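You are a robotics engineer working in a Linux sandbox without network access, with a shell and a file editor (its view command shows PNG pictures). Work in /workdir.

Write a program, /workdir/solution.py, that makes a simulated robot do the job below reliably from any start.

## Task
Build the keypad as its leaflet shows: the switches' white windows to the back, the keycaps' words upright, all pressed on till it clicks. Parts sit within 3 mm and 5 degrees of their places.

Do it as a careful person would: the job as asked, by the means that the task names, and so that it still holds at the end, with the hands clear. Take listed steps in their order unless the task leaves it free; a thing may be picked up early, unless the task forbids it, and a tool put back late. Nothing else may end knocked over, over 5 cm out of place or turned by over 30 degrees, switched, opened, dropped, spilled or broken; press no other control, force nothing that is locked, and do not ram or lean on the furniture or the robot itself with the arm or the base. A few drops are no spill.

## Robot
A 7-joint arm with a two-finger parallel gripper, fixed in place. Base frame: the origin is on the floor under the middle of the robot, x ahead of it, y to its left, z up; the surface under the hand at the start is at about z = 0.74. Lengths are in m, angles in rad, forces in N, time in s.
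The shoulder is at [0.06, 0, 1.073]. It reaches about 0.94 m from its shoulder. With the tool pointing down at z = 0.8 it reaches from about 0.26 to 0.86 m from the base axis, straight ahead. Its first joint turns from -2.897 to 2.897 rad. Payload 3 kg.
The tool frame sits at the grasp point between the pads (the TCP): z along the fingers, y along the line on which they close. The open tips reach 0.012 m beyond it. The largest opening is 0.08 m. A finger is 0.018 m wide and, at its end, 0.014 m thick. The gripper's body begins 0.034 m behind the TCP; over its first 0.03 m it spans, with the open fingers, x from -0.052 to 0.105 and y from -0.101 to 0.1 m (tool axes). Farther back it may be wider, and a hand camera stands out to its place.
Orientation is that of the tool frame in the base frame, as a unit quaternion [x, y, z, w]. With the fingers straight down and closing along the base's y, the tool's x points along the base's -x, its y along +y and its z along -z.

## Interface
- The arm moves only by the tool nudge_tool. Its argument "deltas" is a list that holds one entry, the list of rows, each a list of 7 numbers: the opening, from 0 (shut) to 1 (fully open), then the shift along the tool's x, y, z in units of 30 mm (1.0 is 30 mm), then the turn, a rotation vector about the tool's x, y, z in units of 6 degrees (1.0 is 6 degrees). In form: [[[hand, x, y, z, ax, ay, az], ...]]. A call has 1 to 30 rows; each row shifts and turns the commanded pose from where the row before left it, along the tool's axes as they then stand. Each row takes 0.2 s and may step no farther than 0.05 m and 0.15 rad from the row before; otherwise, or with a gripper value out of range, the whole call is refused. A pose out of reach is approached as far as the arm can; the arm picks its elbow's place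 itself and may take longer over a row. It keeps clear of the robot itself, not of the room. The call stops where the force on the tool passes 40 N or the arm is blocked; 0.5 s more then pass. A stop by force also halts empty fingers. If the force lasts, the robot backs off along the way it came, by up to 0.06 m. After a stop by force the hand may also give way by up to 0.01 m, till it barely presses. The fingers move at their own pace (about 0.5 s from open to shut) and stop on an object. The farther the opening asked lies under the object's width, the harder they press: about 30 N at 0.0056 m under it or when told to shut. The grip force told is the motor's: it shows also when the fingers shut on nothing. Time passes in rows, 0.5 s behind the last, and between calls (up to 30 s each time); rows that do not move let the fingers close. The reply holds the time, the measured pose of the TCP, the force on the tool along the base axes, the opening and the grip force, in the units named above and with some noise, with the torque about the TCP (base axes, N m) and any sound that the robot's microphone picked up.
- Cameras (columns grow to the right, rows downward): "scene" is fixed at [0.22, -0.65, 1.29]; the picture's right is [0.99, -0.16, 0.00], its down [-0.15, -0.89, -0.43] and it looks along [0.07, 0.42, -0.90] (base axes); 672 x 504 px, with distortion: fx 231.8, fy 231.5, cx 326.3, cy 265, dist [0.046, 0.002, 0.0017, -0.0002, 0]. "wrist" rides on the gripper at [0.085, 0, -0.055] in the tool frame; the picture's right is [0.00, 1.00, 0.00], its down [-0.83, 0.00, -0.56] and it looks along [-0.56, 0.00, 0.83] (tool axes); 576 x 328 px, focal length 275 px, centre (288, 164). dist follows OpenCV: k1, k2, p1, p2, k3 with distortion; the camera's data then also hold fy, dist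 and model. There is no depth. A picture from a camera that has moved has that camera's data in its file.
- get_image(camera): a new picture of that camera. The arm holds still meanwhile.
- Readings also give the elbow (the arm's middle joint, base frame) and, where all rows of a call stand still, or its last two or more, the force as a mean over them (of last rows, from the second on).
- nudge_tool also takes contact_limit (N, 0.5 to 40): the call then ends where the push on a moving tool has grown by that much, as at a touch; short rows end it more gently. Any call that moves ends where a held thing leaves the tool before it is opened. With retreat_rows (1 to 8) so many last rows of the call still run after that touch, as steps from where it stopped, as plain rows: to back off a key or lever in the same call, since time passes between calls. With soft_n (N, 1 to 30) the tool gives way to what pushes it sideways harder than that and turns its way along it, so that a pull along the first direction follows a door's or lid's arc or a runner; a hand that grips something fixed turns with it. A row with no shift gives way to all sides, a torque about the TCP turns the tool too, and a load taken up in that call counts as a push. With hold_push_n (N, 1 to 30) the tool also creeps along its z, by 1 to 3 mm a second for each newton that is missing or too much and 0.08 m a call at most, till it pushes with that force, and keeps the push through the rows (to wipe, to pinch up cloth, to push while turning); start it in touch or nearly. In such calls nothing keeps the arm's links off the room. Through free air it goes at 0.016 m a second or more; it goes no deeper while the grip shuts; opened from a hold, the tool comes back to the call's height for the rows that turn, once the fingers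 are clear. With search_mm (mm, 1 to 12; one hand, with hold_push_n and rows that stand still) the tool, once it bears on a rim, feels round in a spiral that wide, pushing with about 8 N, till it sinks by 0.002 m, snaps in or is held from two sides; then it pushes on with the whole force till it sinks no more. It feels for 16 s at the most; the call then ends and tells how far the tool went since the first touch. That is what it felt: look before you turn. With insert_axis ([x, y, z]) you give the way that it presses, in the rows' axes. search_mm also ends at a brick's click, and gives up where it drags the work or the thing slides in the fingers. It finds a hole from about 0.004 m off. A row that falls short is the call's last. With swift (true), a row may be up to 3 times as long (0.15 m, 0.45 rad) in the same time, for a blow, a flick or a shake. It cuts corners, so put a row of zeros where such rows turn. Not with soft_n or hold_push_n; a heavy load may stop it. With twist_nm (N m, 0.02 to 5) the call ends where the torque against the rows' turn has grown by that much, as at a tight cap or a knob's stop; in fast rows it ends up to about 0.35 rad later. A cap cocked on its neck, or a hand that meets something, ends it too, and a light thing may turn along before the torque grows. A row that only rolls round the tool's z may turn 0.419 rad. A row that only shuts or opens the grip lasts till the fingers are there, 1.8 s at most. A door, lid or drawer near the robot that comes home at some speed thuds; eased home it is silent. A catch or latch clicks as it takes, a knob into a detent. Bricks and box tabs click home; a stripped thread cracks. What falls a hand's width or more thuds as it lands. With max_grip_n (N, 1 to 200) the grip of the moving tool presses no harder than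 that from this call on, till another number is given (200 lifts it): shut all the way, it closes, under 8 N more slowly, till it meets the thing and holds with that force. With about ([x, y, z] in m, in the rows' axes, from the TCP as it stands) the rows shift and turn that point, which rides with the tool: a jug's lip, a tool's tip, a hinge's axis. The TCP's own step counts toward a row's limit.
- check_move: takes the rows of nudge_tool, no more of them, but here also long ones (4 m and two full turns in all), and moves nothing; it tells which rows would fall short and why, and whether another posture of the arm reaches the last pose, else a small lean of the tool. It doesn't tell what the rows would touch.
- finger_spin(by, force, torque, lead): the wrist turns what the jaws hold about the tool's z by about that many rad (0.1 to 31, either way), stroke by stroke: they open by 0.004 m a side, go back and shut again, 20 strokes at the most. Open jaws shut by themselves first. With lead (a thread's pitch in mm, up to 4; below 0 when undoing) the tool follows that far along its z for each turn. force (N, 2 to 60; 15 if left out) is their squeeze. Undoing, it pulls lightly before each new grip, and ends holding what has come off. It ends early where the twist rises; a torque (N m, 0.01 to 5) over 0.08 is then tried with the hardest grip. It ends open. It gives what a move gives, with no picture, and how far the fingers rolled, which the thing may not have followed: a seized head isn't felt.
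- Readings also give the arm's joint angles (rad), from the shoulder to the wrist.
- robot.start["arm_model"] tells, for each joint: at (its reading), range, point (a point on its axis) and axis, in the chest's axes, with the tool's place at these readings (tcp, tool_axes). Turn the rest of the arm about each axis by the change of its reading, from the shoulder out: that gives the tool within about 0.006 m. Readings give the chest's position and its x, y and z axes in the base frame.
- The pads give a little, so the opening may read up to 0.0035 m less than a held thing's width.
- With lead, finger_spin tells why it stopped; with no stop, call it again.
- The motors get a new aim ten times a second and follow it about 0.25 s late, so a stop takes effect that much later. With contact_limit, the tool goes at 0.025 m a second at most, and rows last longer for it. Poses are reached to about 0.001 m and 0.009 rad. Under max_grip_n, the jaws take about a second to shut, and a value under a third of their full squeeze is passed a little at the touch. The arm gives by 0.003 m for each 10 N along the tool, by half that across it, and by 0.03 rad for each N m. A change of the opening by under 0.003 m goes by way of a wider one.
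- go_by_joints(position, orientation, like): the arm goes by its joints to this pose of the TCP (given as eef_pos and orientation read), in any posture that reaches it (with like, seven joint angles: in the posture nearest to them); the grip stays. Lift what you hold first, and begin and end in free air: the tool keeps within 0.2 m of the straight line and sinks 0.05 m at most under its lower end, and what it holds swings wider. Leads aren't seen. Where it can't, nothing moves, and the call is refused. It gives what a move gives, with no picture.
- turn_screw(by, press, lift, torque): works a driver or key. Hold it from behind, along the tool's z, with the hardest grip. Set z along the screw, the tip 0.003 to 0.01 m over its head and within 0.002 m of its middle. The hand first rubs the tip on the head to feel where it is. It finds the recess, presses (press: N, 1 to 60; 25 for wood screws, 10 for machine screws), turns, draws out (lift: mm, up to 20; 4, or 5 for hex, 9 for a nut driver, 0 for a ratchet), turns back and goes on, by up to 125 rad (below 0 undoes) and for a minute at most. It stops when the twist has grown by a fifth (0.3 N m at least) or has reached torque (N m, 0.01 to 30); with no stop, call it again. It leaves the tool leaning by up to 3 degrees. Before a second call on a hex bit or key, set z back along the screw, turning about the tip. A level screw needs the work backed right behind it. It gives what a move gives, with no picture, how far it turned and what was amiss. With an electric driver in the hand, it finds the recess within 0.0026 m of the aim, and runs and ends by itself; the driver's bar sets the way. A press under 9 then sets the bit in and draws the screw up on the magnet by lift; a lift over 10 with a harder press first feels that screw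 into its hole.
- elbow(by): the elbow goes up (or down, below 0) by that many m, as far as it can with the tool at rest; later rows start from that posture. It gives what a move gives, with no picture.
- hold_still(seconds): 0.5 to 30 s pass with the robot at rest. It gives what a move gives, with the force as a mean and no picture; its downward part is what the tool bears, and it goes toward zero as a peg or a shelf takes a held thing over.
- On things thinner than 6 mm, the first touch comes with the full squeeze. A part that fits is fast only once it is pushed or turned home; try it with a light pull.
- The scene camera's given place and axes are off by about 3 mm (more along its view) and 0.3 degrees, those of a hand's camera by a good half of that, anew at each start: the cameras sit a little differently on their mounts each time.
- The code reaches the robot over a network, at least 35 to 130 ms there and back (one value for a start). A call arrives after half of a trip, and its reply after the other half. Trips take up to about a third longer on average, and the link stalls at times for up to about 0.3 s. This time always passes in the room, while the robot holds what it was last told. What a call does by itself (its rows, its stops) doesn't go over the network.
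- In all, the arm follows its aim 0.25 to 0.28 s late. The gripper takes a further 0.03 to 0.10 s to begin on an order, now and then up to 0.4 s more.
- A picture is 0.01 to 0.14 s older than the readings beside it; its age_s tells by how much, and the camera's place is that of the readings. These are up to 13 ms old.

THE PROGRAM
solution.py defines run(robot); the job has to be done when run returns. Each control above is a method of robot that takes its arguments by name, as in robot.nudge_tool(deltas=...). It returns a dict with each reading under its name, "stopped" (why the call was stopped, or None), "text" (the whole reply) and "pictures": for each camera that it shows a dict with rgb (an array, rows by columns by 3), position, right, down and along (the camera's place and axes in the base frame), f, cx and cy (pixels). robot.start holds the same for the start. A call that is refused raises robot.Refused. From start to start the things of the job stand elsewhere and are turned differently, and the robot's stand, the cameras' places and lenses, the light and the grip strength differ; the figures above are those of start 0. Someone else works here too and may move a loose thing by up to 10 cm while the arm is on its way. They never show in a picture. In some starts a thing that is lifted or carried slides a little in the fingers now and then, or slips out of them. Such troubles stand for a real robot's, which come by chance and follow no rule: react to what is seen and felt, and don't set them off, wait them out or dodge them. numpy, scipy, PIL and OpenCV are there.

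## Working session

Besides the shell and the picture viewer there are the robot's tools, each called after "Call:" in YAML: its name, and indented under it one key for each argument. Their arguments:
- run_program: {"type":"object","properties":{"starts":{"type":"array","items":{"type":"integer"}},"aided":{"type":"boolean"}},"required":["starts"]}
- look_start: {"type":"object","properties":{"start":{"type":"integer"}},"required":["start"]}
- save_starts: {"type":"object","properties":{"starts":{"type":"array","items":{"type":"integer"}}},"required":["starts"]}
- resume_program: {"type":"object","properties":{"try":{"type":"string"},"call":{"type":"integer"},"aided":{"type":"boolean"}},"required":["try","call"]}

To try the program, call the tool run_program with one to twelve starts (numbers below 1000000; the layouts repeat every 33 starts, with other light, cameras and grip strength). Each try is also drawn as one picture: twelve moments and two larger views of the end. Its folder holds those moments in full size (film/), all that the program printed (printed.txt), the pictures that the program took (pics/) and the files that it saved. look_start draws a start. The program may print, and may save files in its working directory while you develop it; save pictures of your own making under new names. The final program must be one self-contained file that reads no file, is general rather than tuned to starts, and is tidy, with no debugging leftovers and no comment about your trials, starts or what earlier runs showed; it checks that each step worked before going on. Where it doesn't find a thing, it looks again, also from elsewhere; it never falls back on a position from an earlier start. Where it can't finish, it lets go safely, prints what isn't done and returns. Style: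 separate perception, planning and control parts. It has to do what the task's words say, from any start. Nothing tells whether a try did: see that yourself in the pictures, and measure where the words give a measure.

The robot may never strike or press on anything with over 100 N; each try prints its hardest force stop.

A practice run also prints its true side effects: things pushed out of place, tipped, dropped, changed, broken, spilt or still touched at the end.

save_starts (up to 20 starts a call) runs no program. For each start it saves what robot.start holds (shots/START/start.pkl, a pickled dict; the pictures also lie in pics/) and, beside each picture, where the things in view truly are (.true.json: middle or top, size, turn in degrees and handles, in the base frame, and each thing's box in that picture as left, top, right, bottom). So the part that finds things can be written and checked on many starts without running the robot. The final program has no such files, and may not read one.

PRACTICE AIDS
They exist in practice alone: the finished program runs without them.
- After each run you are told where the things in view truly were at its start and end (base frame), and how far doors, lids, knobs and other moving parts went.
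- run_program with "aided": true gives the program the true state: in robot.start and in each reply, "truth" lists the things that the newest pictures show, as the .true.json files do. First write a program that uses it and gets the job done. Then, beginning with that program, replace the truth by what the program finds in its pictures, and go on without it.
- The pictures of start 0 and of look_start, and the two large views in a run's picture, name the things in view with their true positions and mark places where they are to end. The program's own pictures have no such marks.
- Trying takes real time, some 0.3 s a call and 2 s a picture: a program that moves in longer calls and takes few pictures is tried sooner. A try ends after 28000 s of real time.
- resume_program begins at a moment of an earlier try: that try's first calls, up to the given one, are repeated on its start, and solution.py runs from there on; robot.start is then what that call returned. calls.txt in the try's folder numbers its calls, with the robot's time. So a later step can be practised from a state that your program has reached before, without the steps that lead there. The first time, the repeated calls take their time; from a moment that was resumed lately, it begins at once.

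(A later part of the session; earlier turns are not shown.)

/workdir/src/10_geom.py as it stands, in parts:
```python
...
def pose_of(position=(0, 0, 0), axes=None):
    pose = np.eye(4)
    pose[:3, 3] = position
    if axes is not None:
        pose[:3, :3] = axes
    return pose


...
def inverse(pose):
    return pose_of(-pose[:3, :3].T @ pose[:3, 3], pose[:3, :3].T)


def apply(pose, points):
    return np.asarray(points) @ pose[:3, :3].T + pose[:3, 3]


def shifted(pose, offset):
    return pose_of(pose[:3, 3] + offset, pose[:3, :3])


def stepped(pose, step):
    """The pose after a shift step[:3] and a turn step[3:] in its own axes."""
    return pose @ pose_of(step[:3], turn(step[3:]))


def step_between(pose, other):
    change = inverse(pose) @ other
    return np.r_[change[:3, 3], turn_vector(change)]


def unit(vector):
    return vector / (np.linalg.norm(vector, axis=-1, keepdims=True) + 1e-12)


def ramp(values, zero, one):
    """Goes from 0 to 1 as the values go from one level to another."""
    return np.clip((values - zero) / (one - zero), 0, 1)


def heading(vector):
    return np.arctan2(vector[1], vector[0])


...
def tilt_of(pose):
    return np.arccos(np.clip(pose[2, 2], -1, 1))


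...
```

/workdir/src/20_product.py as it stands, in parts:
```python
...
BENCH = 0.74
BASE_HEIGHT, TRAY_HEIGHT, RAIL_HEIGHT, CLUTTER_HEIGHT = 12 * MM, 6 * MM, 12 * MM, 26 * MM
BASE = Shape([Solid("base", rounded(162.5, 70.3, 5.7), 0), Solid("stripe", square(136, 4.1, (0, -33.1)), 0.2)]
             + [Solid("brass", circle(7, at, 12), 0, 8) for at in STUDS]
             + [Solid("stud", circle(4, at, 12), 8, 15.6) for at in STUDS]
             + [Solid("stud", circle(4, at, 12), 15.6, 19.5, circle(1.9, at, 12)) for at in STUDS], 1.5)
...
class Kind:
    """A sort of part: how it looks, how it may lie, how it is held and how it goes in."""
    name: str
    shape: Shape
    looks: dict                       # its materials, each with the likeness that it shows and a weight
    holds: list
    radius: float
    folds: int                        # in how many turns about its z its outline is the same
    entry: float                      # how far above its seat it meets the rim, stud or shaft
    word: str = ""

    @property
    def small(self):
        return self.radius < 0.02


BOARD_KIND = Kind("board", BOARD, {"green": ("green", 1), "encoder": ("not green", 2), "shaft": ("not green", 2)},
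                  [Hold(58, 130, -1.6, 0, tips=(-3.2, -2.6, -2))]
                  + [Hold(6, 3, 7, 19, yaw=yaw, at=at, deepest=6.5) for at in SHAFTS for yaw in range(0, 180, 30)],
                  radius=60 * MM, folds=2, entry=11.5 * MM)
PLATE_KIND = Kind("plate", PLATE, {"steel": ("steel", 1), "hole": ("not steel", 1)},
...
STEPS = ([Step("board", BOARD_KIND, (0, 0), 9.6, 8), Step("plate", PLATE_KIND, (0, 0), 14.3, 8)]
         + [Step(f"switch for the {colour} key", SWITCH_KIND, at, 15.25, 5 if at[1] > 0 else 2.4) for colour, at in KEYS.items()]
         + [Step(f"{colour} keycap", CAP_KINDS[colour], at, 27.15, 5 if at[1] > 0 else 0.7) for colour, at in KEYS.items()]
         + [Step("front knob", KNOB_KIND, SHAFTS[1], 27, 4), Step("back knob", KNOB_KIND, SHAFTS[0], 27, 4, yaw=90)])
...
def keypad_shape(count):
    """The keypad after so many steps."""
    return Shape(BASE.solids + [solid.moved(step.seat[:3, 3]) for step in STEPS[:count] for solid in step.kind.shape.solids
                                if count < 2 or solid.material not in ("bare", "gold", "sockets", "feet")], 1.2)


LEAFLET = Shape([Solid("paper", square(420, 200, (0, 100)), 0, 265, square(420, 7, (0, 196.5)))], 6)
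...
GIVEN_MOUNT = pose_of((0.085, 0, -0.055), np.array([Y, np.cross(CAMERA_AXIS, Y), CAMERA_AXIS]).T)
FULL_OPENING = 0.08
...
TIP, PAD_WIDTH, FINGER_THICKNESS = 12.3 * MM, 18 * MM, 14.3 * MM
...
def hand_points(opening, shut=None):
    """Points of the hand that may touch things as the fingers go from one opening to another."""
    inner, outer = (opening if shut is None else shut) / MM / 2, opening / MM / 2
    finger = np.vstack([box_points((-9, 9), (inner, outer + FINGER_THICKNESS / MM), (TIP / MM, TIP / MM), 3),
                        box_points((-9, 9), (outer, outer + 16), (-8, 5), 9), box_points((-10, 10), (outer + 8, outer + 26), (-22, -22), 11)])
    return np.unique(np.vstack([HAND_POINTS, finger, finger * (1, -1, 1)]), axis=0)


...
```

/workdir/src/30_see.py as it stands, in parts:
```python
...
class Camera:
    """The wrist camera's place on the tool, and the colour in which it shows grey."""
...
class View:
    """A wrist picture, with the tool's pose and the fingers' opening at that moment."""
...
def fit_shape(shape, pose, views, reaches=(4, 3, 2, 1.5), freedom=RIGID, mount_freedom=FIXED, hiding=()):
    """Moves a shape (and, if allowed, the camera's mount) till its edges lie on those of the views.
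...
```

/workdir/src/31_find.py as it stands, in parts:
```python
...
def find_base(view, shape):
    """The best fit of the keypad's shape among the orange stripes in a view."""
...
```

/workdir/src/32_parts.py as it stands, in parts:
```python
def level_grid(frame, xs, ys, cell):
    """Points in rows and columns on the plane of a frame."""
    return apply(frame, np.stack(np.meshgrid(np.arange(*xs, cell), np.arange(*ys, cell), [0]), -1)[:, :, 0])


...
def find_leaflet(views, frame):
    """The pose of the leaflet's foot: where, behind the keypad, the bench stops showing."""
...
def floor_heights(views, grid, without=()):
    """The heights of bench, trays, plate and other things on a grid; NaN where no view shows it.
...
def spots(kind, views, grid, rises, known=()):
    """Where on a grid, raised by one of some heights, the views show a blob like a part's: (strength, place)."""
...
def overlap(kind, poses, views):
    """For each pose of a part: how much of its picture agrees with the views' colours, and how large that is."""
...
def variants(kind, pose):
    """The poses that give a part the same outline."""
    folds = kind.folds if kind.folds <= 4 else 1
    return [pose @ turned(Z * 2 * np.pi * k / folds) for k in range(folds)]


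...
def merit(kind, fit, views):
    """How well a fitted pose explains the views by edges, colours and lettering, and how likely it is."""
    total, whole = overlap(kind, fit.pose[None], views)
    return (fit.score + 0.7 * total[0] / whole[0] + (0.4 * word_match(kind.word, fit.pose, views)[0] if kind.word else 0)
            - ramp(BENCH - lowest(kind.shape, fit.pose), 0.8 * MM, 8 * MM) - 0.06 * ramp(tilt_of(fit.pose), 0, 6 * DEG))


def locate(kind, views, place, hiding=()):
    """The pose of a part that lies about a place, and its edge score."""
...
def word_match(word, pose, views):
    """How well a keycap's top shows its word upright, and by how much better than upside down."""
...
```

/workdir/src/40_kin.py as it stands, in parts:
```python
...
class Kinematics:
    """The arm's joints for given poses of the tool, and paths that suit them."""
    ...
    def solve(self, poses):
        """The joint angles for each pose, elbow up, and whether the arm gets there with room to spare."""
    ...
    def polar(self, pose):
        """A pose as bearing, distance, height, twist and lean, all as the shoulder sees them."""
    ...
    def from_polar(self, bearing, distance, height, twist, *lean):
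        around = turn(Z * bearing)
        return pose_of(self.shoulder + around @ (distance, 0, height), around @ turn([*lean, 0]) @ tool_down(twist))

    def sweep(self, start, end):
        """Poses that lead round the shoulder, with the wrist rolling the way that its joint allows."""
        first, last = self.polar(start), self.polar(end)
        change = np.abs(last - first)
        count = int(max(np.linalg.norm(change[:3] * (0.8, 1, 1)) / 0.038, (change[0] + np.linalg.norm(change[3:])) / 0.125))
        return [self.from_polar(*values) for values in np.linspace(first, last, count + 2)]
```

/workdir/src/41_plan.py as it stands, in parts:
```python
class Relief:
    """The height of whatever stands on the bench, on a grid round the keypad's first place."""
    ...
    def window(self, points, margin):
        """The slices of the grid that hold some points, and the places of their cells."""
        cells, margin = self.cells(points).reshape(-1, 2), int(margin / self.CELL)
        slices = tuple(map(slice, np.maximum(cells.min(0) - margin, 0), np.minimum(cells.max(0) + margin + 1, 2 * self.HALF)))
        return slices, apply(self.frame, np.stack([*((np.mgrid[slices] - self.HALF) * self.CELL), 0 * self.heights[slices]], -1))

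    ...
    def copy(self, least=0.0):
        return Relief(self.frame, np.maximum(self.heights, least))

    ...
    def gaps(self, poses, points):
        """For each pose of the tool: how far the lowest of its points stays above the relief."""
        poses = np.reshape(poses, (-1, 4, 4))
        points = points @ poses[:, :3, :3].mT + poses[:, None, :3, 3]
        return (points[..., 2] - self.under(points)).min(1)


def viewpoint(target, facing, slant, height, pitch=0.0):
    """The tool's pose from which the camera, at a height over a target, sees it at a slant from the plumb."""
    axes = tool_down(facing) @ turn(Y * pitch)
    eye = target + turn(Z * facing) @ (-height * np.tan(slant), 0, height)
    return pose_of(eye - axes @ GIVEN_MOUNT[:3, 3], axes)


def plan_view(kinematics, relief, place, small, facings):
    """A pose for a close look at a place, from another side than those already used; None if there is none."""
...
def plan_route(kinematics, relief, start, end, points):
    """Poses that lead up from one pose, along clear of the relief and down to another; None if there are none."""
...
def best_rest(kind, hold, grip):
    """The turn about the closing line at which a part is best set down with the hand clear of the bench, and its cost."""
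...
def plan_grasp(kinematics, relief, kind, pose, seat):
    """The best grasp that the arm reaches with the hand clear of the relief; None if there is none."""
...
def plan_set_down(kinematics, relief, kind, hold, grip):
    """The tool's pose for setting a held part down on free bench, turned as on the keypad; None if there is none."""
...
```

```bash
cd /workdir && cat > src/42_place.py <<'E'


class Workplace:
    """What is known of the bench: the keypad and its progress, the floor round it and what stands tall."""

    TRAVEL_LEVEL = BENCH + 55 * MM

    def __init__(self, keypad):
        self.keypad, self.done = keypad, 0
        self.frame = pose_of((*keypad[:2, 3], BENCH), keypad[:3, :3])
        self.floor = Relief(self.frame, BENCH + CLUTTER_HEIGHT)
        self.tall = Relief(self.frame, BENCH)
        self.leaflet = None

    @property
    def fixtures(self):
        return [(keypad_shape(self.done), self.keypad)] + [(LEAFLET, self.leaflet)] * (self.leaflet is not None)

    def seat(self, step):
        return self.keypad @ step.seat

    def note_floor(self, views, points, margin, without=()):
        slices, places = self.floor.window(points, margin)
        heights = floor_heights(views, places, [*without, self.fixtures[0]])
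        self.floor.heights[slices] = np.where(np.isnan(heights), self.floor.heights[slices], heights)

    def note_tall(self, leaflet):
        """Keeps the hand off the leaflet, off whatever stands in line with it, and off walls beside the bench."""
        self.leaflet = leaflet
        slices, places = self.floor.window(apply(self.frame, [(-1, -1, 0), (1, 1, 0)]), 0)
        covered = self.floor.heights > BENCH + RAIL_HEIGHT
        wide = cv2.morphologyEx(np.uint8(covered), cv2.MORPH_OPEN, np.ones((70, 70))) > 0
        behind = apply(inverse(leaflet), places)[..., 1]
        self.tall.heights[wide] = BENCH + np.maximum(behind[wide] * LEAFLET_SLOPE, 0)
        shown = np.flatnonzero((self.floor.heights < BENCH + 1 * MM).sum(1) > 30)
        self.tall.heights[:shown[0]] = self.tall.heights[shown[-1]:] = BENCH + 1
        self.tall.add(LEAFLET, leaflet, 3 * MM)

    def obstacles(self):
        return self.floor.copy(self.tall.heights).add(*self.fixtures[0])

    def airspace(self):
        return self.tall.copy(self.TRAVEL_LEVEL)
E
sed -i 's/^LEAFLET = Shape(\[Solid("paper".*$/&\nLEAFLET_SLOPE = 265 \/ 193/' src/20_product.py
cat > src/50_arm.py <<'E'


# ======================================================================================
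# Control
# ======================================================================================

class Mishap(Exception):
    """Something did not go as planned; the step may be tried again."""


STILL = np.zeros(6)


class Arm:
    """Moves the tool and keeps the newest readings."""

    ROW_SHIFT, ROW_TURN, ROWS = 0.03, 6 * DEG, 30

    def __init__(self, robot):
        self.robot = robot
        self.kinematics = Kinematics(robot.start)
        self.camera = Camera()
        self.hand = 1.0
        self.sounds = ""
        self.take(robot.start)

    def take(self, reply):
        self.pose = pose_of(reply["eef_pos"], Rotation.from_quat(reply["orientation"]).as_matrix())
        self.width = reply["width"]
        self.force = np.array(reply.get("mean force", reply["force"]))
        self.sounds += str(reply.get("heard", ""))
        return reply

    def steps(self, steps, **options):
        """Makes steps in the tool's own axes; returns whether none was stopped."""
        rows = [[self.hand, *(step[:3] / self.ROW_SHIFT), *(step[3:] / self.ROW_TURN)] for step in steps]
        for first in range(0, len(rows), self.ROWS):
            chunk = np.array(rows[first:first + self.ROWS]).tolist()
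            if self.take(self.robot.nudge_tool(deltas=[chunk], **options))["stopped"]:
                return False
        return True

    def through(self, poses, stride=0.04, swing=0.13, rest=0, **options):
        """Goes in straight lines through poses, then stands still for some rows."""
        steps, last = [], self.pose
        for pose in poses:
            whole = step_between(last, pose)
            count = int(max(np.linalg.norm(whole[:3]) / stride, np.linalg.norm(whole[3:]) / swing)) + 1
            path = [stepped(last, whole * k / count) for k in range(count + 1)]
            steps += [step_between(*pair) for pair in itertools.pairwise(path)]
            last = pose
        return self.steps(steps + [STILL] * rest, **options)

    def settle(self, pose, within=0.4 * MM, tries=5):
        """Corrects the last fraction of a millimetre."""
        for _ in range(tries):
            error = step_between(self.pose, pose)
            if np.abs(error[:3]).max() < within and np.abs(error[3:]).max() < within / 0.06:
                break
            self.through([pose], rest=1)

    def travel(self, relief, target, load=np.zeros((0, 3))):
        """Goes to a pose by a route that keeps the hand and its load clear of the relief."""
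        points = np.vstack([hand_points(max(self.width, self.hand * FULL_OPENING)), load])
        route = plan_route(self.kinematics, relief, self.pose, target, points)
        if route is None:
            raise Mishap("there is no free way for the arm")
        if not self.through(route, rest=2):
            raise Mishap("the arm was stopped on its way")
        self.settle(target, 3 * MM, 2)
        if np.linalg.norm(self.pose[:3, 3] - target[:3, 3]) > 6 * MM:
            raise Mishap("the arm fell short")

    def move_by(self, offset, stride=0.01, **options):
        return self.through([shifted(self.pose, offset)], stride, **options)

    def open_to(self, opening):
        """Sets the opening that the fingers take on with the next move."""
        self.hand = float(np.clip(opening / FULL_OPENING, 0, 1))

    def set_opening(self, opening, **options):
        self.open_to(opening)
        self.steps([STILL], **options)

    def picture(self):
        return View(self.take(self.robot.get_image(camera="wrist"))["pictures"]["wrist"], self.width, self.camera)
E
cat > src/55_scout.py <<'E'


@dataclass
class Sighting:
    kind: Kind
    fit: Fit
    views: list


class Scout:
    """Takes the camera round to find the keypad and the parts."""

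    SURVEY = [(0.17, -0.26, 15), (-0.04, -0.26, 15), (-0.24, -0.24, 15), (-0.24, -0.02, 0), (-0.04, -0.02, 0), (0.17, -0.02, 0)]
    AROUND_KEYPAD = [(90, 10, 0.17, 25), (0, 34, 0.15, 0), (90, 40, 0.13, 0), (180, 34, 0.15, 0), (180, 10, 0.17, 25)]

    def __init__(self, arm):
        self.arm, self.kinematics = arm, arm.kinematics
        self.place = None
        self.overview, self.leads = [], {}

    def look_from(self, pose):
        self.arm.open_to(FULL_OPENING)
        self.arm.travel(self.place.airspace(), pose)
        return self.arm.picture()

    def look_at(self, target, facing, slant, height, pitch=0.0):
        """A view of a target from as near to a facing (against the keypad's x) as the arm manages; all angles in degrees."""
        facings = heading(self.place.keypad[:3, 0]) + (facing + np.array([0, 15, -15, 30, -30, 50, -50, 75, -75])) * DEG
        poses = np.array([viewpoint(target, facing, slant * DEG, height, pitch * DEG) for facing in facings])
        good = self.kinematics.solve(poses)[1] & (self.place.airspace().gaps(poses, hand_points(FULL_OPENING)) > 0)
        return [self.look_from(poses[good.argmax()])] if good.any() else []

    def seek_keypad(self, shape):
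        """Sweeps the bench from high above till the keypad shows."""
        bearing, best = self.kinematics.polar(self.arm.pose)[0], Fit(np.eye(4))
        for distance, height in ((0.42, 1.02), (0.34, 1.02), (0.52, 1.06)):
            for trial in sorted(np.arange(-60, 61, 30) * DEG, key=lambda trial: abs(trial - 0.6 * bearing)):
                self.arm.through(self.kinematics.sweep(self.arm.pose, self.kinematics.from_polar(trial, distance, height, 0, 0, 0)), rest=3)
                fit = find_base(self.arm.picture(), shape)
                if fit.score > best.score and np.hypot(*fit.pose[:2, 3]) < 0.85:
                    best = fit
                if best.score > 0.62:
                    return best.pose
            if best.score > 0.5:
                return best.pose
        raise Mishap("the keypad's base is not to be seen")

    def get_bearings(self):
        """Finds the base, calibrates the camera on it and surveys the bench."""
        self.place = Workplace(self.seek_keypad(BASE))
        views = [view for spec in self.AROUND_KEYPAD for view in self.look_at(self.place.keypad[:3, 3], *spec)]
        self.arm.camera.mount = GIVEN_MOUNT
        fit = fit_shape(BASE, self.place.keypad, views, (6, 4, 3, 2, 1.5, 1.5), ON_LEVEL, np.repeat([2 * MM, 3e-3], 3))
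        if fit.score < 0.55:
            self.arm.camera.mount = GIVEN_MOUNT
            raise Mishap("the base does not show where it was seen")
        self.place = Workplace(fit.pose)
        self.survey()

    def survey(self):
        place, first = self.place, self.place.leaflet is None
        self.overview = [view for x, y, pitch in self.SURVEY for view in self.look_at(apply(place.frame, (x, y, 0)), 90, 0, 0.29, pitch)]
        self.leads = {}
        if first:
            self.arm.camera.grey = np.median([np.median(view.rgb[60:200], (0, 1)) for view in self.overview[:3]], 0) / BENCH_TINT
        place.note_floor(self.overview, apply(place.frame, [(-0.7, -0.36, 0), (0.6, 0.5, 0)]), 0)
        if first:
            place.note_tall(find_leaflet(self.overview[3:], place.frame))

    def leads_for(self, kind):
        """The places, likeliest first, at which the last survey showed something like a part of this kind."""
        if kind not in self.leads:
            grid = level_grid(self.place.frame, (-0.56, 0.4), (-0.34, 0.4), kind.radius / 5)
            found = spots(kind, self.overview, grid, np.array([6, 11, 16]) * MM, self.place.fixtures)
            aside = lambda spot: ramp(apply(inverse(self.place.frame), spot)[0], 0.27, 0.31)
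            ranked = sorted(((strength - 0.2 * aside(spot), spot) for strength, spot in found), key=lambda pair: -pair[0])
            self.leads[kind] = [spot for strength, spot in ranked[:sum(step.kind is kind for step in STEPS) + 3] if strength > 0.1]
        return self.leads[kind]

    def examine(self, kind, lead):
        """Looks closely at a place from several sides; a sighting if such a part lies there."""
        views, facings, known = [], [], self.place.fixtures
        reach = 3.5 * kind.radius if kind.small else 2.6 * kind.radius
        for _ in range(4):
            pose = plan_view(self.kinematics, self.place.airspace(), lead, kind.small, facings)
            if pose is None:
                return None
            views.append(self.look_from(pose))
            facings.append(heading(-pose[:3, 0]))
            grid = level_grid(pose_of((*lead[:2], BENCH)), (-reach, reach), (-reach, reach), kind.radius / 10)
            rises = np.arange(4, 24, 2) * MM if len(views) > 1 else [lead[2] - BENCH]
            near = [(strength - 0.1 * np.hypot(*(spot - lead)[:2]) / kind.radius, spot) for strength, spot in spots(kind, views, grid, rises, known)]
            if not near:
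                return None
            lead = max(near, key=lambda pair: pair[0])[1]
            if len(views) > 1:
                fit = locate(kind, views, lead, known[:1])
                belief = conviction(kind, fit, views)
                if belief > 1 or belief > 0.6 and len(views) == 4:
                    self.place.note_floor(views, fit.pose[:3, 3], kind.radius + 0.06, [(kind.shape, fit.pose)])
                    return Sighting(kind, fit, views)
                if belief < 0:
                    return None
        return None

    def find(self, kind):
        """Follows the leads, and surveys again when they run out."""
        for again in range(2):
            leads = self.leads_for(kind)
            while leads:
                sighting = self.examine(kind, leads.pop(0))
                if sighting:
                    return sighting
            self.survey()
        raise Mishap(f"no {kind.name} is to be seen")

    def expect(self, kind, place):
        self.leads_for(kind).insert(0, place)
E
cat >> src/32_parts.py <<'E'


def conviction(kind, fit, views):
    """Above 1 where the views leave no doubt of a part and of the way it is turned; below 0 where it is something else."""
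    total, whole = overlap(kind, fit.pose[None], views)
    signs = [(fit.score - 0.25) / 0.2, (total[0] / whole[0] + 0.1) / 0.3]
    if tilt_of(fit.pose) < 10 * DEG:
        own, *others = (merit(kind, Fit(pose, fit_shape(kind.shape, pose, views, (1.5,), FIXED).score), views)
                        for pose in variants(kind, fit.pose))
        signs.append(0.3 + (own - max(others, default=0)) / 0.05)
        if kind.word:
            signs.append((word_match(kind.word, fit.pose, views)[0] - 0.35) / 0.25)
    return min(signs)
E
cat > src/60_job.py <<'E'


@dataclass
class Held:
    kind: Kind
    hold: Hold
    grip: np.ndarray                  # the tool in the hold's frame

    @property
    def part(self):
        """The part's pose in the tool's frame."""
        return inverse(self.hold.frame @ self.grip)

    @property
    def corners(self):
        return apply(self.part, self.kind.shape.corners)


class Fitter:
    """Picks parts up, sets them down and presses them home."""

    PUSH = 6.0

    def __init__(self, arm, scout):
        self.arm, self.scout, self.kinematics = arm, scout, arm.kinematics
        self.held = None

    @property
    def place(self):
        return self.scout.place

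    def carry(self, target):
        self.arm.travel(self.place.airspace(), target, self.held.corners)
        self.check_grip()

    def check_grip(self):
        if not -2 * MM < self.arm.width - self.held.hold.width < 0.8 * MM:
            raise Mishap(f"the fingers do not hold the {self.held.kind.name} as they should")

    def pick(self, sighting, grasp):
        arm, kind, pose = self.arm, sighting.kind, sighting.fit.pose
        up = unit(Z - grasp.tool[:3, 1] * grasp.tool[2, 1])
        arm.open_to(grasp.opening)
        arm.travel(self.place.airspace(), shifted(grasp.tool, 28 * MM * up))
        view = arm.picture()
        freedom = LEVEL if tilt_of(pose) < 0.01 * DEG else RIGID
        again = fit_shape(kind.shape, pose, [view], (3, 2, 1.5), np.repeat([0.5 * MM, 0.02], 3))
        if again.score < 0.3 or np.linalg.norm(again.pose[:3, 3] - pose[:3, 3]) > 1.5 * MM:
            self.scout.expect(kind, pose[:3, 3])
            raise Mishap(f"the {kind.name} is no longer as it was seen")
        pose, seen = fit_shape(kind.shape, pose, [*sighting.views, view], (2, 1.5), freedom).pose, pose
        tool = pose @ inverse(seen) @ grasp.tool
        self.scout.expect(kind, pose[:3, 3])
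        arm.through([shifted(tool, (18 * MM if kind.small else 8 * MM) * up)], 0.01, rest=1)
        arm.settle(shifted(tool, (18 * MM if kind.small else 8 * MM) * up), 0.7 * MM, 2)
        if not arm.through([tool], 2.5 * MM, contact_limit=3):
            raise Mishap(f"the fingers met something beside the {kind.name}")
        arm.settle(tool)
        arm.set_opening(0, max_grip_n=20 if kind.small else 30)
        off = (inverse(pose @ grasp.hold.frame) @ arm.pose)[:3, 3] - (inverse(pose @ grasp.hold.frame) @ tool)[:3, 3]
        self.held = Held(kind, grasp.hold, shifted(grasp.grip, off * (1, 0, 1)))
        self.check_grip()
        self.scout.leads_for(kind).pop(0)
        arm.through([shifted(arm.pose, 25 * MM * up)], 6 * MM)
        self.check_grip()

    def let_go(self, room):
        self.arm.set_opening(self.arm.width + room)
        self.held = None
        self.arm.move_by(25 * MM * Z, 6 * MM)

    def set_down(self):
        arm, held = self.arm, self.held
        tool = plan_set_down(self.kinematics, self.place.obstacles(), held.kind, held.hold, held.grip)
        if tool is None:
            raise Mishap(f"there is no free place for the {held.kind.name}")
        self.carry(shifted(tool, 12 * MM * Z))
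        arm.through([shifted(tool, -3 * MM * Z)], 1.5 * MM, contact_limit=1.5)
        self.scout.expect(held.kind, (arm.pose @ held.part)[:3, 3])
        self.let_go(7 * MM)

    def regard_keypad(self, views):
        """Brings the keypad's pose up to date; returns whether the views show it."""
        shape = keypad_shape(self.place.done)
        hiding = [(self.held.kind.shape, view.tool @ self.held.part) for view in views] if self.held else []
        fit = fit_shape(shape, self.place.keypad, views, (5, 3, 2, 1.5), ON_LEVEL, hiding=hiding)
        if fit.score > 0.4:
            self.place.keypad = fit.pose
        return fit.score > 0.4

    def regard_held(self, view):
        """Brings the grip up to date; returns whether the part still sits as it was taken."""
        held = self.held
        freedom = np.array([1, 1e-3, 1e-5, 1e-3, 1e-3, 1e-3] if held.kind.small else [1, 3e-4, 1, 0.01, 1, 2e-3])
        frame = view.tool @ inverse(held.grip)
        fit = fit_shape(held.kind.shape, frame, [view], (4, 3, 2, 1.5), freedom)
        moved = step_between(frame, fit.pose)
        if fit.score < 0.35 or held.kind.small and abs(moved[0]) > 1.3 * MM:
            return False
        held.grip = inverse(fit.pose) @ view.tool if not held.kind.small else shifted(held.grip, -moved[0] * X)
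        return True

    def insert(self, step):
        """Takes the held part to its seat and puts it in; returns False if it has to be taken anew."""
        arm, place, held, kind = self.arm, self.place, self.held, step.kind
        seated = lambda: place.seat(step) @ held.grip
        aside = -45 * MM * seated()[:3, 0] + 40 * MM * Z if kind.small else -0.125 * place.keypad[:3, 1] + 0.11 * Z
        self.carry(shifted(seated(), aside))
        view = arm.picture()
        if not self.regard_keypad([view]):
            raise Mishap("the keypad is no longer where it was")
        if not self.regard_held(view):
            return False
        self.carry(shifted(seated(), (kind.entry + 6 * MM) * Z))
        for aim in [(0, 0), (0, 0), (0.7, 0), (-0.7, 0), (0, 0.7), (0, -0.7), (1.4, 0), (-1.4, 0)]:
            target = shifted(seated(), place.keypad[:3, :2] @ aim * MM)
            arm.through([shifted(target, (kind.entry + 1 * MM) * Z)], 3 * MM, rest=1)
            arm.settle(shifted(target, (kind.entry + 1 * MM) * Z))
            self.check_grip()
            clicked, left = self.creep(target, kind.entry)
            if clicked or left < min(kind.entry - 1.2 * MM, 2 * MM):
                self.let_go(step.room)
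                if not clicked and kind is not BOARD_KIND:
                    self.press(step)
                return True
        arm.move_by(20 * MM * Z)
        return False

    def creep(self, target, entry):
        """Lowers the held part towards its seat till it clicks or bears; returns whether it clicked, and the depth left."""
        arm = self.arm
        arm.steps([STILL] * 3)
        arm.sounds, unloaded, aim = "", arm.force, target
        for _ in range(30):
            left, force = arm.pose[2, 3] - target[2, 3], arm.force - unloaded
            engaged = left < entry - 1.2 * MM
            if "snap" in arm.sounds or force[2] > (self.PUSH if engaged else 3) or left < -2.5 * MM:
                break
            error = step_between(arm.pose, aim)
            sideways = force * (1, 1, 0) @ arm.pose[:3, :3] * 0.08 * MM if engaged and np.hypot(*force[:2]) > 1 else error[:3] / 2
            down = np.clip((self.PUSH + 1 - force[2]) * 0.2 * MM, 0.4 * MM, 1 * MM) if not engaged or left < 3 * MM else 1.5 * MM
            arm.steps([np.r_[sideways[:2], down, error[3:] / 2], STILL, STILL])
        return "snap" in arm.sounds, arm.pose[2, 3] - target[2, 3]

    def press(self, step):
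        """Presses a part that sits loose in its place with the shut fingertips; returns whether it clicked."""
        arm = self.arm
        top = self.place.seat(step) @ pose_of(step.kind.crown)
        tool = pose_of(top[:3, 3] + TIP * Z, arm.pose[:3, :3])
        arm.open_to(0)
        arm.travel(self.place.airspace(), shifted(tool, 8 * MM * Z))
        arm.sounds = ""
        arm.through([shifted(tool, -5 * MM * Z)], 1.5 * MM, contact_limit=2)
        arm.steps([STILL] * 8, hold_push_n=self.PUSH)
        arm.move_by(25 * MM * Z, 6 * MM)
        return "snap" in arm.sounds

    def mount(self, step):
        """Finds a part, takes it anew till it is held the right way, and puts it in its seat."""
        for _ in range(6):
            sighting = self.scout.find(step.kind)
            grasp = plan_grasp(self.kinematics, self.place.obstacles(), step.kind, sighting.fit.pose, self.place.seat(step))
            if grasp is None:
                raise Mishap(f"the fingers cannot get at the {step.kind.name}")
            self.pick(sighting, grasp)
            if grasp.mounts and self.insert(step):
                return
            self.set_down()
        raise Mishap(f"the {step.kind.name} does not come to lie right")

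    def recover(self):
        """Gets the hand empty and clear after a mishap."""
        arm = self.arm
        if self.held and arm.width > 3 * MM and arm.pose[2, 3] > BENCH + 0.035:
            self.held.hold = replace_width(self.held.hold, arm.width)
            self.set_down()
        elif arm.hand == 0:
            self.let_go(7 * MM)
        else:
            arm.move_by(25 * MM * Z, 6 * MM)


def run(robot):
    arm = Arm(robot)
    scout = Scout(arm)
    fitter = Fitter(arm, scout)
    scout.get_bearings()
    for step in STEPS:
        for attempt in range(4):
            try:
                fitter.mount(step)
                break
            except Mishap as mishap:
                print(f"{step.name}: {mishap}")
                fitter.recover()
        else:
            print("Not done:", ", ".join(step.name for step in STEPS[scout.place.done:]))
            return
        scout.place.done += 1
        if not step.kind.small:
            scout.survey()
    arm.move_by(0.1 * Z, 0.03)
E
python - <<'E'
p='/workdir/src/20_product.py'; s=open(p).read()
s=s.replace('''    @property
    def small(self):
        return self.radius < 0.02
''','''    @property
    def small(self):
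        return self.radius < 0.02

    @property
    def crown(self):
        """The point on which to press it."""
        return np.array([0 if self.small else 29 * MM, 0, self.shape.corners[:, 2].max() if self.small else 0])
''')
open(p,'w').write(s)
p='/workdir/src/60_job.py'; s=open(p).read()
s=s.replace("            self.held.hold = replace_width(self.held.hold, arm.width)\n","")
open(p,'w').write(s)
E
cat > dev/trace.py <<'E'


# ---- development trace ----
import time as _time, pickle as _pickle, traceback as _tb
np.set_printoptions(suppress=True, linewidth=200, precision=2)
_log = open('log.txt', 'w', buffering=1); _S = dict(n=0, pic=0, clock=0, t0=_time.time(), scout=None)
def L(*a): print('[%4d %4.0fs p%d]' % (_S['n'], _S['clock'], _S['pic']), *a, file=_log)
def fmt(p): return '%s yaw %.1f tilt %.1f' % (np.round(p[:3, 3] * 1e3, 1), heading(p[:3, 0]) / DEG, tilt_of(p) / DEG)
class Spy:
    def __init__(s, robot): s.r = robot; s.start = robot.start; s.Refused = robot.Refused
    def __getattr__(s, k):
        def f(**kw):
            r = getattr(s.r, k)(**kw); _S['n'] += 1; _S['clock'] = r.get('clock', _S['clock']); _S['pic'] += k == 'get_image'
            if r.get('heard'): L('   HEARD', r['heard'], r['eef_pos'])
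            if r['stopped']: L('   stopped', r['stopped'][:110], r['eef_pos'], r['force'])
            elif 'force' in r and np.linalg.norm(r['force']) > 9: L('   FORCE', r['eef_pos'], r['force'])
            if _S.get('verbose') and k != 'get_image': _S['verbose'](r)
            return r
        return f
def wrap(owner, name, after=None, before=None):
    g = globals() if owner is None else None
    old = g[name] if g else getattr(owner, name)
    def new(*a, **k):
        if before: before(*a, **k)
        r = old(*a, **k)
        if after: after(r, *a, **k)
        return r
    if g: g[name] = new
    else: setattr(owner, name, new)
_views = {}
def _pic(v, arm):
    v.no = _S['pic']; _views[v.no] = (v.tool, arm.width)
wrap(Arm, 'picture', _pic)
def _fit(r, shape, pose, views, *a, **k):
    import sys
    who = sys._getframe(2).f_code.co_name
    if who in ('pick', 'regard_keypad', 'regard_held', 'get_bearings', 'inspect', 'check_seat', 'check_base'):
        L('  fit', who, [v.no for v in views], 'score %.2f' % r.score, 'moved', step_between(pose, r.pose) * [1e3, 1e3, 1e3, 57.3, 57.3, 57.3])
wrap(None, 'fit_shape', _fit)
def _conv(r, kind, fit, views):
    o = overlap(kind, fit.pose[None], views)
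    L('  seen', kind.name, [v.no for v in views], fmt(fit.pose), 'edge %.2f ov %.2f' % (fit.score, o[0][0] / o[1][0]), 'word %.2f %.2f' % word_match(kind.word, fit.pose, views) if kind.word else '', 'belief %.2f' % r)
wrap(None, 'conviction', _conv)
wrap(None, 'find_base', lambda r, *a: L('  find_base %.2f' % r.score, fmt(r.pose)))
wrap(Scout, 'examine', lambda r, s, kind, lead: r is None and L('  nothing at', lead * 1e3))
wrap(Scout, 'survey', lambda r, s: (L('survey', [v.no for v in s.overview], 'keypad', fmt(s.place.keypad), 'leaflet', fmt(inverse(s.place.frame) @ s.place.leaflet)), _S.update(scout=s),
     cv2.imwrite('relief%d.png' % _S['pic'], cv2.applyColorMap(np.uint8(np.clip((s.place.obstacles().heights.T[::-2, ::2] - BENCH) * 5000, 0, 255)), cv2.COLORMAP_VIRIDIS))))
def _grasp(g, kin, relief, kind, pose, seat):
    if g is None: L('  NO GRASP')
    else: L('  grasp', 'MOUNTS' if g.mounts else 'rest %.0f' % (best_rest(kind, g.hold, g.grip)[0] / DEG), 'hold', kind.holds.index(g.hold), 'r %.3f' % kin.polar(g.tool)[1], 'twist %.0f lean %.0f pitch %.0f askew %.0f open %.1f' % (kin.polar(g.tool)[3] / DEG, 180 - tilt_of(g.tool) / DEG, 180 - tilt_of(g.grip) / DEG, np.linalg.norm(step_between(pose @ g.hold.frame @ g.grip, g.tool)[3:]) / DEG, (g.opening - g.hold.width) * 1e3), 'tip', apply(g.grip, (0, 0, TIP))[[0, 2]] * 1e3)
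    if g is None or not g.mounts:
        sl, _ = relief.window(pose[:3, 3], 0.3); _pickle.dump((relief.frame, sl, relief.heights[sl].astype(np.float16), kind.name, pose, seat), open('plan%d.pkl' % _S['n'], 'wb'))
wrap(None, 'plan_grasp', _grasp)
wrap(Fitter, 'mount', before=lambda s, step: L('STEP', step.name, 'real %.0f' % (_time.time() - _S['t0'])))
wrap(Fitter, 'pick', lambda r, s, sighting, grasp: L('  picked w %.1f' % (s.arm.width * 1e3), 'off', (s.held.grip - grasp.grip)[:3, 3] * 1e3))
wrap(Fitter, 'let_go', before=lambda s, room: L('  let go', fmt(s.arm.pose), 'F', s.arm.force))
wrap(Fitter, 'press', lambda r, s, step: L('  PRESSED', r))
def _creep0(s, target, entry, *a):
    _S['rows'] = []; R = s.place.keypad[:3, :3]
    _S['verbose'] = lambda r: _S['rows'].append('%.1f,%.1f,%.1f(%.0f,%.0f,%.1f)' % (*((np.array(r['eef_pos']) - target[:3, 3]) @ R * 1e3), *(np.array(r.get('mean force', r['force'])) @ R)))
def _creep1(r, *a): _S['verbose'] = None; L('  creep', r[0], '%.1f' % (r[1] * 1e3), ' '.join(_S['rows']))
wrap(Fitter, 'creep', _creep1, _creep0)
_init = Mishap.__init__
def _mis(s, *a): L('MISHAP', *a); _init(s, *a)
Mishap.__init__ = _mis
_run = run
def run(robot):
    try: _run(Spy(robot))
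    except Exception: L(_tb.format_exc()); print(_tb.format_exc()[-900:])
    L('END real %.0f' % (_time.time() - _S['t0']))
    s = _S['scout']
    if s: _pickle.dump(dict(views=_views, mount=s.arm.camera.mount, grey=s.arm.camera.grey, keypad=s.place.keypad, frame=s.place.frame, leaflet=s.place.leaflet, done=s.place.done), open('state.pkl', 'wb'))
E
cat > dev/build.sh <<'E'
cd /workdir; cat src/*.py > solution.py; [ "$1" = final ] || cat dev/trace.py >> solution.py
python -m py_compile solution.py && rm -rf __pycache__ && wc -l solution.py
E
sh dev/build.sh
```

```text
1587 solution.py
```

Call:
run_program:
  starts: [58,56]

```text
start 58: the program ran to its end; ended at 3 s after 2 calls; force stops 0; side effects: none; picture: runs/021_start58/film.png
truly, at the start (base frame, m): keypad board middle [0.707, -0.074, 0.765], turned 49.0 degrees; switch plate middle [0.759, -0.054, 0.754], turned -90.0 degrees; key switch middle [0.669, 0.217, 0.749], turned 99.0 degrees; red keycap middle [0.352, -0.246, 0.745], turned 3.0 degrees; key switch middle [0.637, 0.051, 0.749], turned 7.0 degrees; green keycap middle [0.656, -0.209, 0.751], turned 153.0 degrees; key switch middle [0.575, 0.146, 0.754], turned -172.0 degrees; yellow keycap middle [0.777, 0.104, 0.745], turned -169.0 degrees; key switch middle [0.482, 0.066, 0.749], turned 97.0 degrees; blue keycap middle [0.454, -0.196, 0.745], turned -175.0 degrees; key switch middle [0.484, -0.087, 0.749], turned 45.0 degrees; white keycap middle [0.423, -0.001, 0.745], turned 91.0 degrees; key switch middle [0.471, 0.009, 0.749], turned -130.0 degrees; purple keycap middle [0.399, -0.091, 0.745], turned -154.0 degrees; key switch middle [0.653, 0.267, 0.749], turned 143.0 degrees; orange keycap middle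 [0.747, -0.265, 0.745], turned 80.0 degrees
truly, at the end (base frame, m): keypad board middle [0.707, -0.074, 0.765], turned 49.0 degrees; switch plate middle [0.759, -0.054, 0.754], turned -90.0 degrees; key switch middle [0.669, 0.217, 0.749], turned 99.0 degrees; red keycap middle [0.352, -0.246, 0.745], turned 3.0 degrees; key switch middle [0.637, 0.051, 0.749], turned 7.0 degrees; green keycap middle [0.656, -0.209, 0.751], turned 153.0 degrees; key switch middle [0.575, 0.146, 0.754], turned -172.0 degrees; yellow keycap middle [0.777, 0.104, 0.745], turned -169.0 degrees; key switch middle [0.482, 0.066, 0.749], turned 97.0 degrees; blue keycap middle [0.454, -0.196, 0.745], turned -175.0 degrees; key switch middle [0.484, -0.087, 0.749], turned 45.0 degrees; white keycap middle [0.423, -0.001, 0.745], turned 91.0 degrees; key switch middle [0.471, 0.009, 0.749], turned -130.0 degrees; purple keycap middle [0.399, -0.091, 0.745], turned -154.0 degrees; key switch middle [0.653, 0.267, 0.749], turned 143.0 degrees; orange keycap middle [0.747, -0.265, 0.745], turned 80.0 degrees
try: _run(Spy(robot))
         ~~~~^^^^^^^^^^^^
  File "solution.py", line 1500, in run
    scout.get_bearings()
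    ~~~~~~~~~~~~~~~~~~^^
  File "solution.py", line 1246, in get_bearings
    self.place = Workplace(self.seek_keypad(BASE))
                           ~~~~~~~~~~~~~~~~^^^^^^
  File "solution.py", line 1235, in seek_keypad
    fit = find_base(self.arm.picture(), shape)
                    ~~~~~~~~~~~~~~~~^^
  File "solution.py", line 1540, in new
    r = old(*a, **k)
  File "solution.py", line 1196, in picture
    return View(self.take(self.robot.get_image(camera="wrist"))["pictures"]["wrist"], self.width, self.camera)
                ~~~~~~~~~^^^^^^^^^^^^^^^^^^^^^^^^^^^^^^^^^^^^^^
  File "solution.py", line 1138, in take
    self.pose = pose_of(reply["eef_pos"], Rotation.from_quat(reply["orientation"]).as_matrix())
                        ~~~~~^^^^^^^^^^^
KeyError: 'eef_pos'

start 56: the program ran to its end; ended at 3 s after 2 calls; force stops 0; side effects: none; picture: runs/021_start56/film.png
truly, at the start (base frame, m): keypad board middle [0.431, 0.068, 0.753], turned -18.0 degrees; switch plate middle [0.732, -0.1, 0.754], turned -89.0 degrees; key switch middle [0.688, 0.163, 0.749], turned -105.0 degrees; red keycap middle [0.426, -0.061, 0.745], turned 61.0 degrees; key switch middle [0.459, 0.204, 0.749], turned 67.0 degrees; green keycap middle [0.799, -0.299, 0.745], turned 15.0 degrees; key switch middle [0.395, -0.124, 0.749], turned 30.0 degrees; yellow keycap middle [0.447, -0.145, 0.745], turned -166.0 degrees; key switch middle [0.548, 0.037, 0.755], turned -133.0 degrees; blue keycap middle [0.738, -0.319, 0.745], turned -40.0 degrees; key switch middle [0.643, 0.181, 0.749], turned 64.0 degrees; white keycap middle [0.566, -0.225, 0.751], turned -179.0 degrees; key switch middle [0.62, 0.071, 0.754], turned -134.0 degrees; purple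 keycap middle [0.511, -0.284, 0.749], turned -91.0 degrees; key switch middle [0.775, 0.1, 0.749], turned -163.0 degrees; orange keycap middle [0.483, -0.064, 0.745], turned 129.0 degrees
truly, at the end (base frame, m): keypad board middle [0.431, 0.068, 0.753], turned -18.0 degrees; switch plate middle [0.732, -0.1, 0.754], turned -89.0 degrees; key switch middle [0.688, 0.163, 0.749], turned -105.0 degrees; red keycap middle [0.426, -0.061, 0.745], turned 61.0 degrees; key switch middle [0.459, 0.204, 0.749], turned 67.0 degrees; green keycap middle [0.799, -0.299, 0.745], turned 15.0 degrees; key switch middle [0.395, -0.124, 0.749], turned 30.0 degrees; yellow keycap middle [0.447, -0.145, 0.745], turned -166.0 degrees; key switch middle [0.548, 0.037, 0.755], turned -133.0 degrees; blue keycap middle [0.738, -0.319, 0.745], turned -40.0 degrees; key switch middle [0.643, 0.181, 0.749], turned 64.0 degrees; white keycap middle [0.566, -0.225, 0.751], turned -179.0 degrees; key switch middle [0.62, 0.071, 0.754], turned -134.0 degrees; purple keycap middle [0.511, -0.284, 0.749], turned -91.0 degrees; key switch middle [0.775, 0.1, 0.749], turned -163.0 degrees; orange keycap middle [0.483, -0.064, 0.745], turned 129.0 degrees
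try: _run(Spy(robot))
         ~~~~^^^^^^^^^^^^
  File "solution.py", line 1500, in run
    scout.get_bearings()
    ~~~~~~~~~~~~~~~~~~^^
  File "solution.py", line 1246, in get_bearings
    self.place = Workplace(self.seek_keypad(BASE))
                           ~~~~~~~~~~~~~~~~^^^^^^
  File "solution.py", line 1235, in seek_keypad
    fit = find_base(self.arm.picture(), shape)
                    ~~~~~~~~~~~~~~~~^^
  File "solution.py", line 1540, in new
    r = old(*a, **k)
  File "solution.py", line 1196, in picture
    return View(self.take(self.robot.get_image(camera="wrist"))["pictures"]["wrist"], self.width, self.camera)
                ~~~~~~~~~^^^^^^^^^^^^^^^^^^^^^^^^^^^^^^^^^^^^^^
  File "solution.py", line 1138, in take
    self.pose = pose_of(reply["eef_pos"], Rotation.from_quat(reply["orientation"]).as_matrix())
                        ~~~~~^^^^^^^^^^^
KeyError: 'eef_pos'
```

```bash
cd /workdir && python - <<'E'
p='src/50_arm.py'; s=open(p).read()
s=s.replace('''        return View(self.take(self.robot.get_image(camera="wrist"))["pictures"]["wrist"], self.width, self.camera)''','''        return View(self.robot.get_image(camera="wrist")["pictures"]["wrist"], self.width, self.camera)''')
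open(p,'w').write(s)
E
sh dev/build.sh
```

```text
1587 solution.py
```

Call:
run_program:
  starts: [58]

```text
start 58: the program ran to its end; ended at 295 s after 161 calls; force stops 0; side effects: none; picture: runs/022_start58/film.png
truly, at the start (base frame, m): keypad board middle [0.707, -0.074, 0.765], turned 49.0 degrees; switch plate middle [0.759, -0.054, 0.754], turned -90.0 degrees; key switch middle [0.669, 0.217, 0.749], turned 99.0 degrees; red keycap middle [0.352, -0.246, 0.745], turned 3.0 degrees; key switch middle [0.637, 0.051, 0.749], turned 7.0 degrees; green keycap middle [0.656, -0.209, 0.751], turned 153.0 degrees; key switch middle [0.575, 0.146, 0.754], turned -172.0 degrees; yellow keycap middle [0.777, 0.104, 0.745], turned -169.0 degrees; key switch middle [0.482, 0.066, 0.749], turned 97.0 degrees; blue keycap middle [0.454, -0.196, 0.745], turned -175.0 degrees; key switch middle [0.484, -0.087, 0.749], turned 45.0 degrees; white keycap middle [0.423, -0.001, 0.745], turned 91.0 degrees; key switch middle [0.471, 0.009, 0.749], turned -130.0 degrees; purple keycap middle [0.399, -0.091, 0.745], turned -154.0 degrees; key switch middle [0.653, 0.267, 0.749], turned 143.0 degrees; orange keycap middle [0.747, -0.265, 0.745], turned 80.0 degrees
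truly, at the end (base frame, m): keypad board middle [0.56, -0.055, 0.769], turned -90.0 degrees; switch plate middle [0.788, -0.053, 0.754], turned -89.0 degrees; key switch middle [0.669, 0.217, 0.749], turned 99.0 degrees; red keycap middle [0.352, -0.246, 0.745], turned 3.0 degrees; key switch middle [0.637, 0.051, 0.749], turned 7.0 degrees; green keycap middle [0.656, -0.209, 0.751], turned 153.0 degrees; key switch middle [0.575, 0.146, 0.754], turned -172.0 degrees; yellow keycap middle [0.777, 0.104, 0.745], turned -169.0 degrees; key switch middle [0.482, 0.066, 0.749], turned 97.0 degrees; blue keycap middle [0.454, -0.196, 0.745], turned -175.0 degrees; key switch middle [0.484, -0.087, 0.749], turned 45.0 degrees; white keycap middle [0.423, -0.001, 0.745], turned 91.0 degrees; key switch middle [0.471, 0.009, 0.749], turned -130.0 degrees; purple keycap middle [0.399, -0.091, 0.745], turned -154.0 degrees; key switch middle [0.653, 0.267, 0.749], turned 143.0 degrees; orange keycap middle [0.747, -0.265, 0.745], turned 80.0 degrees
plate: the fingers do not hold the plate as they should
plate: the fingers cannot get at the plate
plate: the fingers cannot get at the plate
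plate: the fingers cannot get at the plate
Not done: plate, switch for the white key, switch for the purple key, switch for the orange key, switch for the red key, switch for the green key, switch for the yellow key, switch for the blue key, white keycap, purple keycap, orange keycap, red keycap, green keycap, yellow keycap, blue keycap, front knob, back knob
```

```bash
cd /workdir; cat runs/022*/log.txt | cut -c1-330; ls runs/022*
```

```text
[   2    3s p1]   find_base 0.66 [562.6 -55.1 752. ] yaw -90.3 tilt 0.0
[  13   23s p6]   fit get_bearings [2, 3, 4, 5, 6] score 0.76 moved [-0.35 -2.06 -0.    0.    0.    0.13]
[  27   47s p12] survey [7, 8, 9, 10, 11, 12] keypad [560.5 -54.7 752. ] yaw -90.1 tilt 0.0 leaflet [ 11.2 258.4   0. ] yaw 1.5 tilt 0.0
[  27   47s p12] STEP board real 23
[  31   56s p14]   seen board [13, 14] [707.5 -73.1 757.4] yaw 49.3 tilt 1.4 edge 0.72 ov 0.85  belief 2.33
[  31   56s p14]   grasp rest 0 hold 1 r 0.666 twist 52 lean 1 pitch 0 askew 0 open 7.0 tip [ 0. 10.]
[  33   67s p15]   fit pick [15] score 0.72 moved [-0.33  0.02  0.3   0.17 -0.08 -0.01]
[  33   67s p15]   fit pick [13, 14, 15] score 0.71 moved [-0.07 -0.02  0.01 -0.05 -0.1   0.  ]
[  43   78s p15]   picked w 4.7 off [0.6  0.   0.02]
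[  46   89s p15]   let go [414.3 260.5 764. ] yaw 104.5 tilt 179.8 F [-0.1  0.3  0.1]
[  52  101s p17]   seen board [16, 17] [386.3 302.2 743. ] yaw -74.3 tilt 1.4 edge 0.78 ov 0.76  belief 2.65
[  52  101s p17]   grasp MOUNTS hold 0 r 0.459 twist 60 lean 1 pitch 0 askew 0 open 7.0 tip [-30.   -2.6]
[  54  111s p18]   fit pick [18] score 0.75 moved [ 0.08 -0.16  0.65 -0.31 -0.05  0.05]
[  54  111s p18]   fit pick [16, 17, 18] score 0.75 moved [-0.01 -0.15  0.41 -0.29  0.07  0.05]
[  60  118s p18]   picked w 56.4 off [-0.37  0.   -0.14]
[  63  124s p19]   fit regard_keypad [19] score 0.75 moved [-0.16  0.33  0.    0.    0.   -0.01]
[  63  124s p19]   fit regard_held [19] score 0.73 moved [ 0.62 -0.39  0.17 -0.24 -0.19 -0.51]
[  85  150s p19]   creep False 0.3 0.1,0.5,12.5(0,0,-0.7) 0.1,0.5,12.5(0,0,-0.2) 0.8,-0.7,10.7(0,-0,0.5) 0.2,-0.7,10.4(1,-3,-0.0) 0.5,-0.7,9.1(0,-4,0.4) 0.4,-0.1,8.2(0,-5,0.5) 0.2,-0.5,6.0(0,-1,-0.2) 0.2,-0.2,4.8(0,-1,-0.2) 0.3,-0.3,3.6(-0,-0,-0.6) 0.3,-0.3,2.1(0,-1,-0.8) -0.1,-0.5,0.7(3,-0,0.1) -0.1,-0.4,0.2(2,-3,4.6) -0.1,-0.7
[  85  150s p19]   let go [560.3 -23.5 771.4] yaw -89.7 tilt 179.5 F [-1.41 -0.99  5.94]
[ 100  176s p25] survey [20, 21, 22, 23, 24, 25] keypad [560.9 -54.5 752. ] yaw -90.2 tilt 0.0 leaflet [ 11.2 258.4   0. ] yaw 1.5 tilt 0.0
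[ 100  176s p25] STEP plate real 97
[ 105  185s p27]   seen plate [26, 27] [759.9 -53.4 756.7] yaw -89.7 tilt 0.7 edge 0.87 ov 0.70  belief 2.65
[ 105  185s p27]   grasp rest 0 hold 0 r 0.701 twist -85 lean 7 pitch 0 askew 6 open 7.0 tip [ 0.  -2.5]
[ 107  191s p28]   fit pick [28] score 0.91 moved [-0.07 -0.14  0.56 -0.63  0.14 -0.01]
[ 107  191s p28]   fit pick [26, 27, 28] score 0.86 moved [-0.01 -0.11  0.35 -0.32  0.09  0.03]
[ 116  203s p28] MISHAP the fingers do not hold the plate as they should
[ 116  203s p28]   let go [759.3 -53.2 768.7] yaw 90.0 tilt 173.3 F [-0.4  -0.16  1.39]
[ 118  205s p28] STEP plate real 112
[ 122  213s p30]   seen plate [29, 30] [789.  -53.1 756. ] yaw -89.3 tilt 3.4 edge 0.80 ov 0.65  belief 2.49
[ 122  213s p30]   NO GRASP
[ 122  213s p30] MISHAP the fingers cannot get at the plate
[ 123  218s p30] STEP plate real 119
[ 137  243s p36] survey [31, 32, 33, 34, 35, 36] keypad [560.9 -54.5 752. ] yaw -90.2 tilt 0.0 leaflet [ 11.2 258.4   0. ] yaw 1.5 tilt 0.0
[ 142  252s p38]   seen plate [37, 38] [788.9 -52.9 756.1] yaw -89.3 tilt 3.3 edge 0.85 ov 0.61  belief 2.37
[ 142  252s p38]   NO GRASP
[ 142  252s p38] MISHAP the fingers cannot get at the plate
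[ 143  257s p38] STEP plate real 138
[ 156  282s p44] survey [39, 40, 41, 42, 43, 44] keypad [560.9 -54.5 752. ] yaw -90.2 tilt 0.0 leaflet [ 11.2 258.4   0. ] yaw 1.5 tilt 0.0
[ 160  290s p46]   seen plate [45, 46] [789.1 -52.8 756. ] yaw -89.3 tilt 3.2 edge 0.85 ov 0.63  belief 2.42
[ 160  290s p46]   NO GRASP
[ 160  290s p46] MISHAP the fingers cannot get at the plate
[ 161  295s p46] END real 155
calls.txt
film
film.png
log.txt
pics
plan105.pkl
plan122.pkl
plan142.pkl
plan160.pkl
plan31.pkl
printed.txt
relief12.png
relief25.png
relief36.png
relief44.png
solution.py
state.pkl
```

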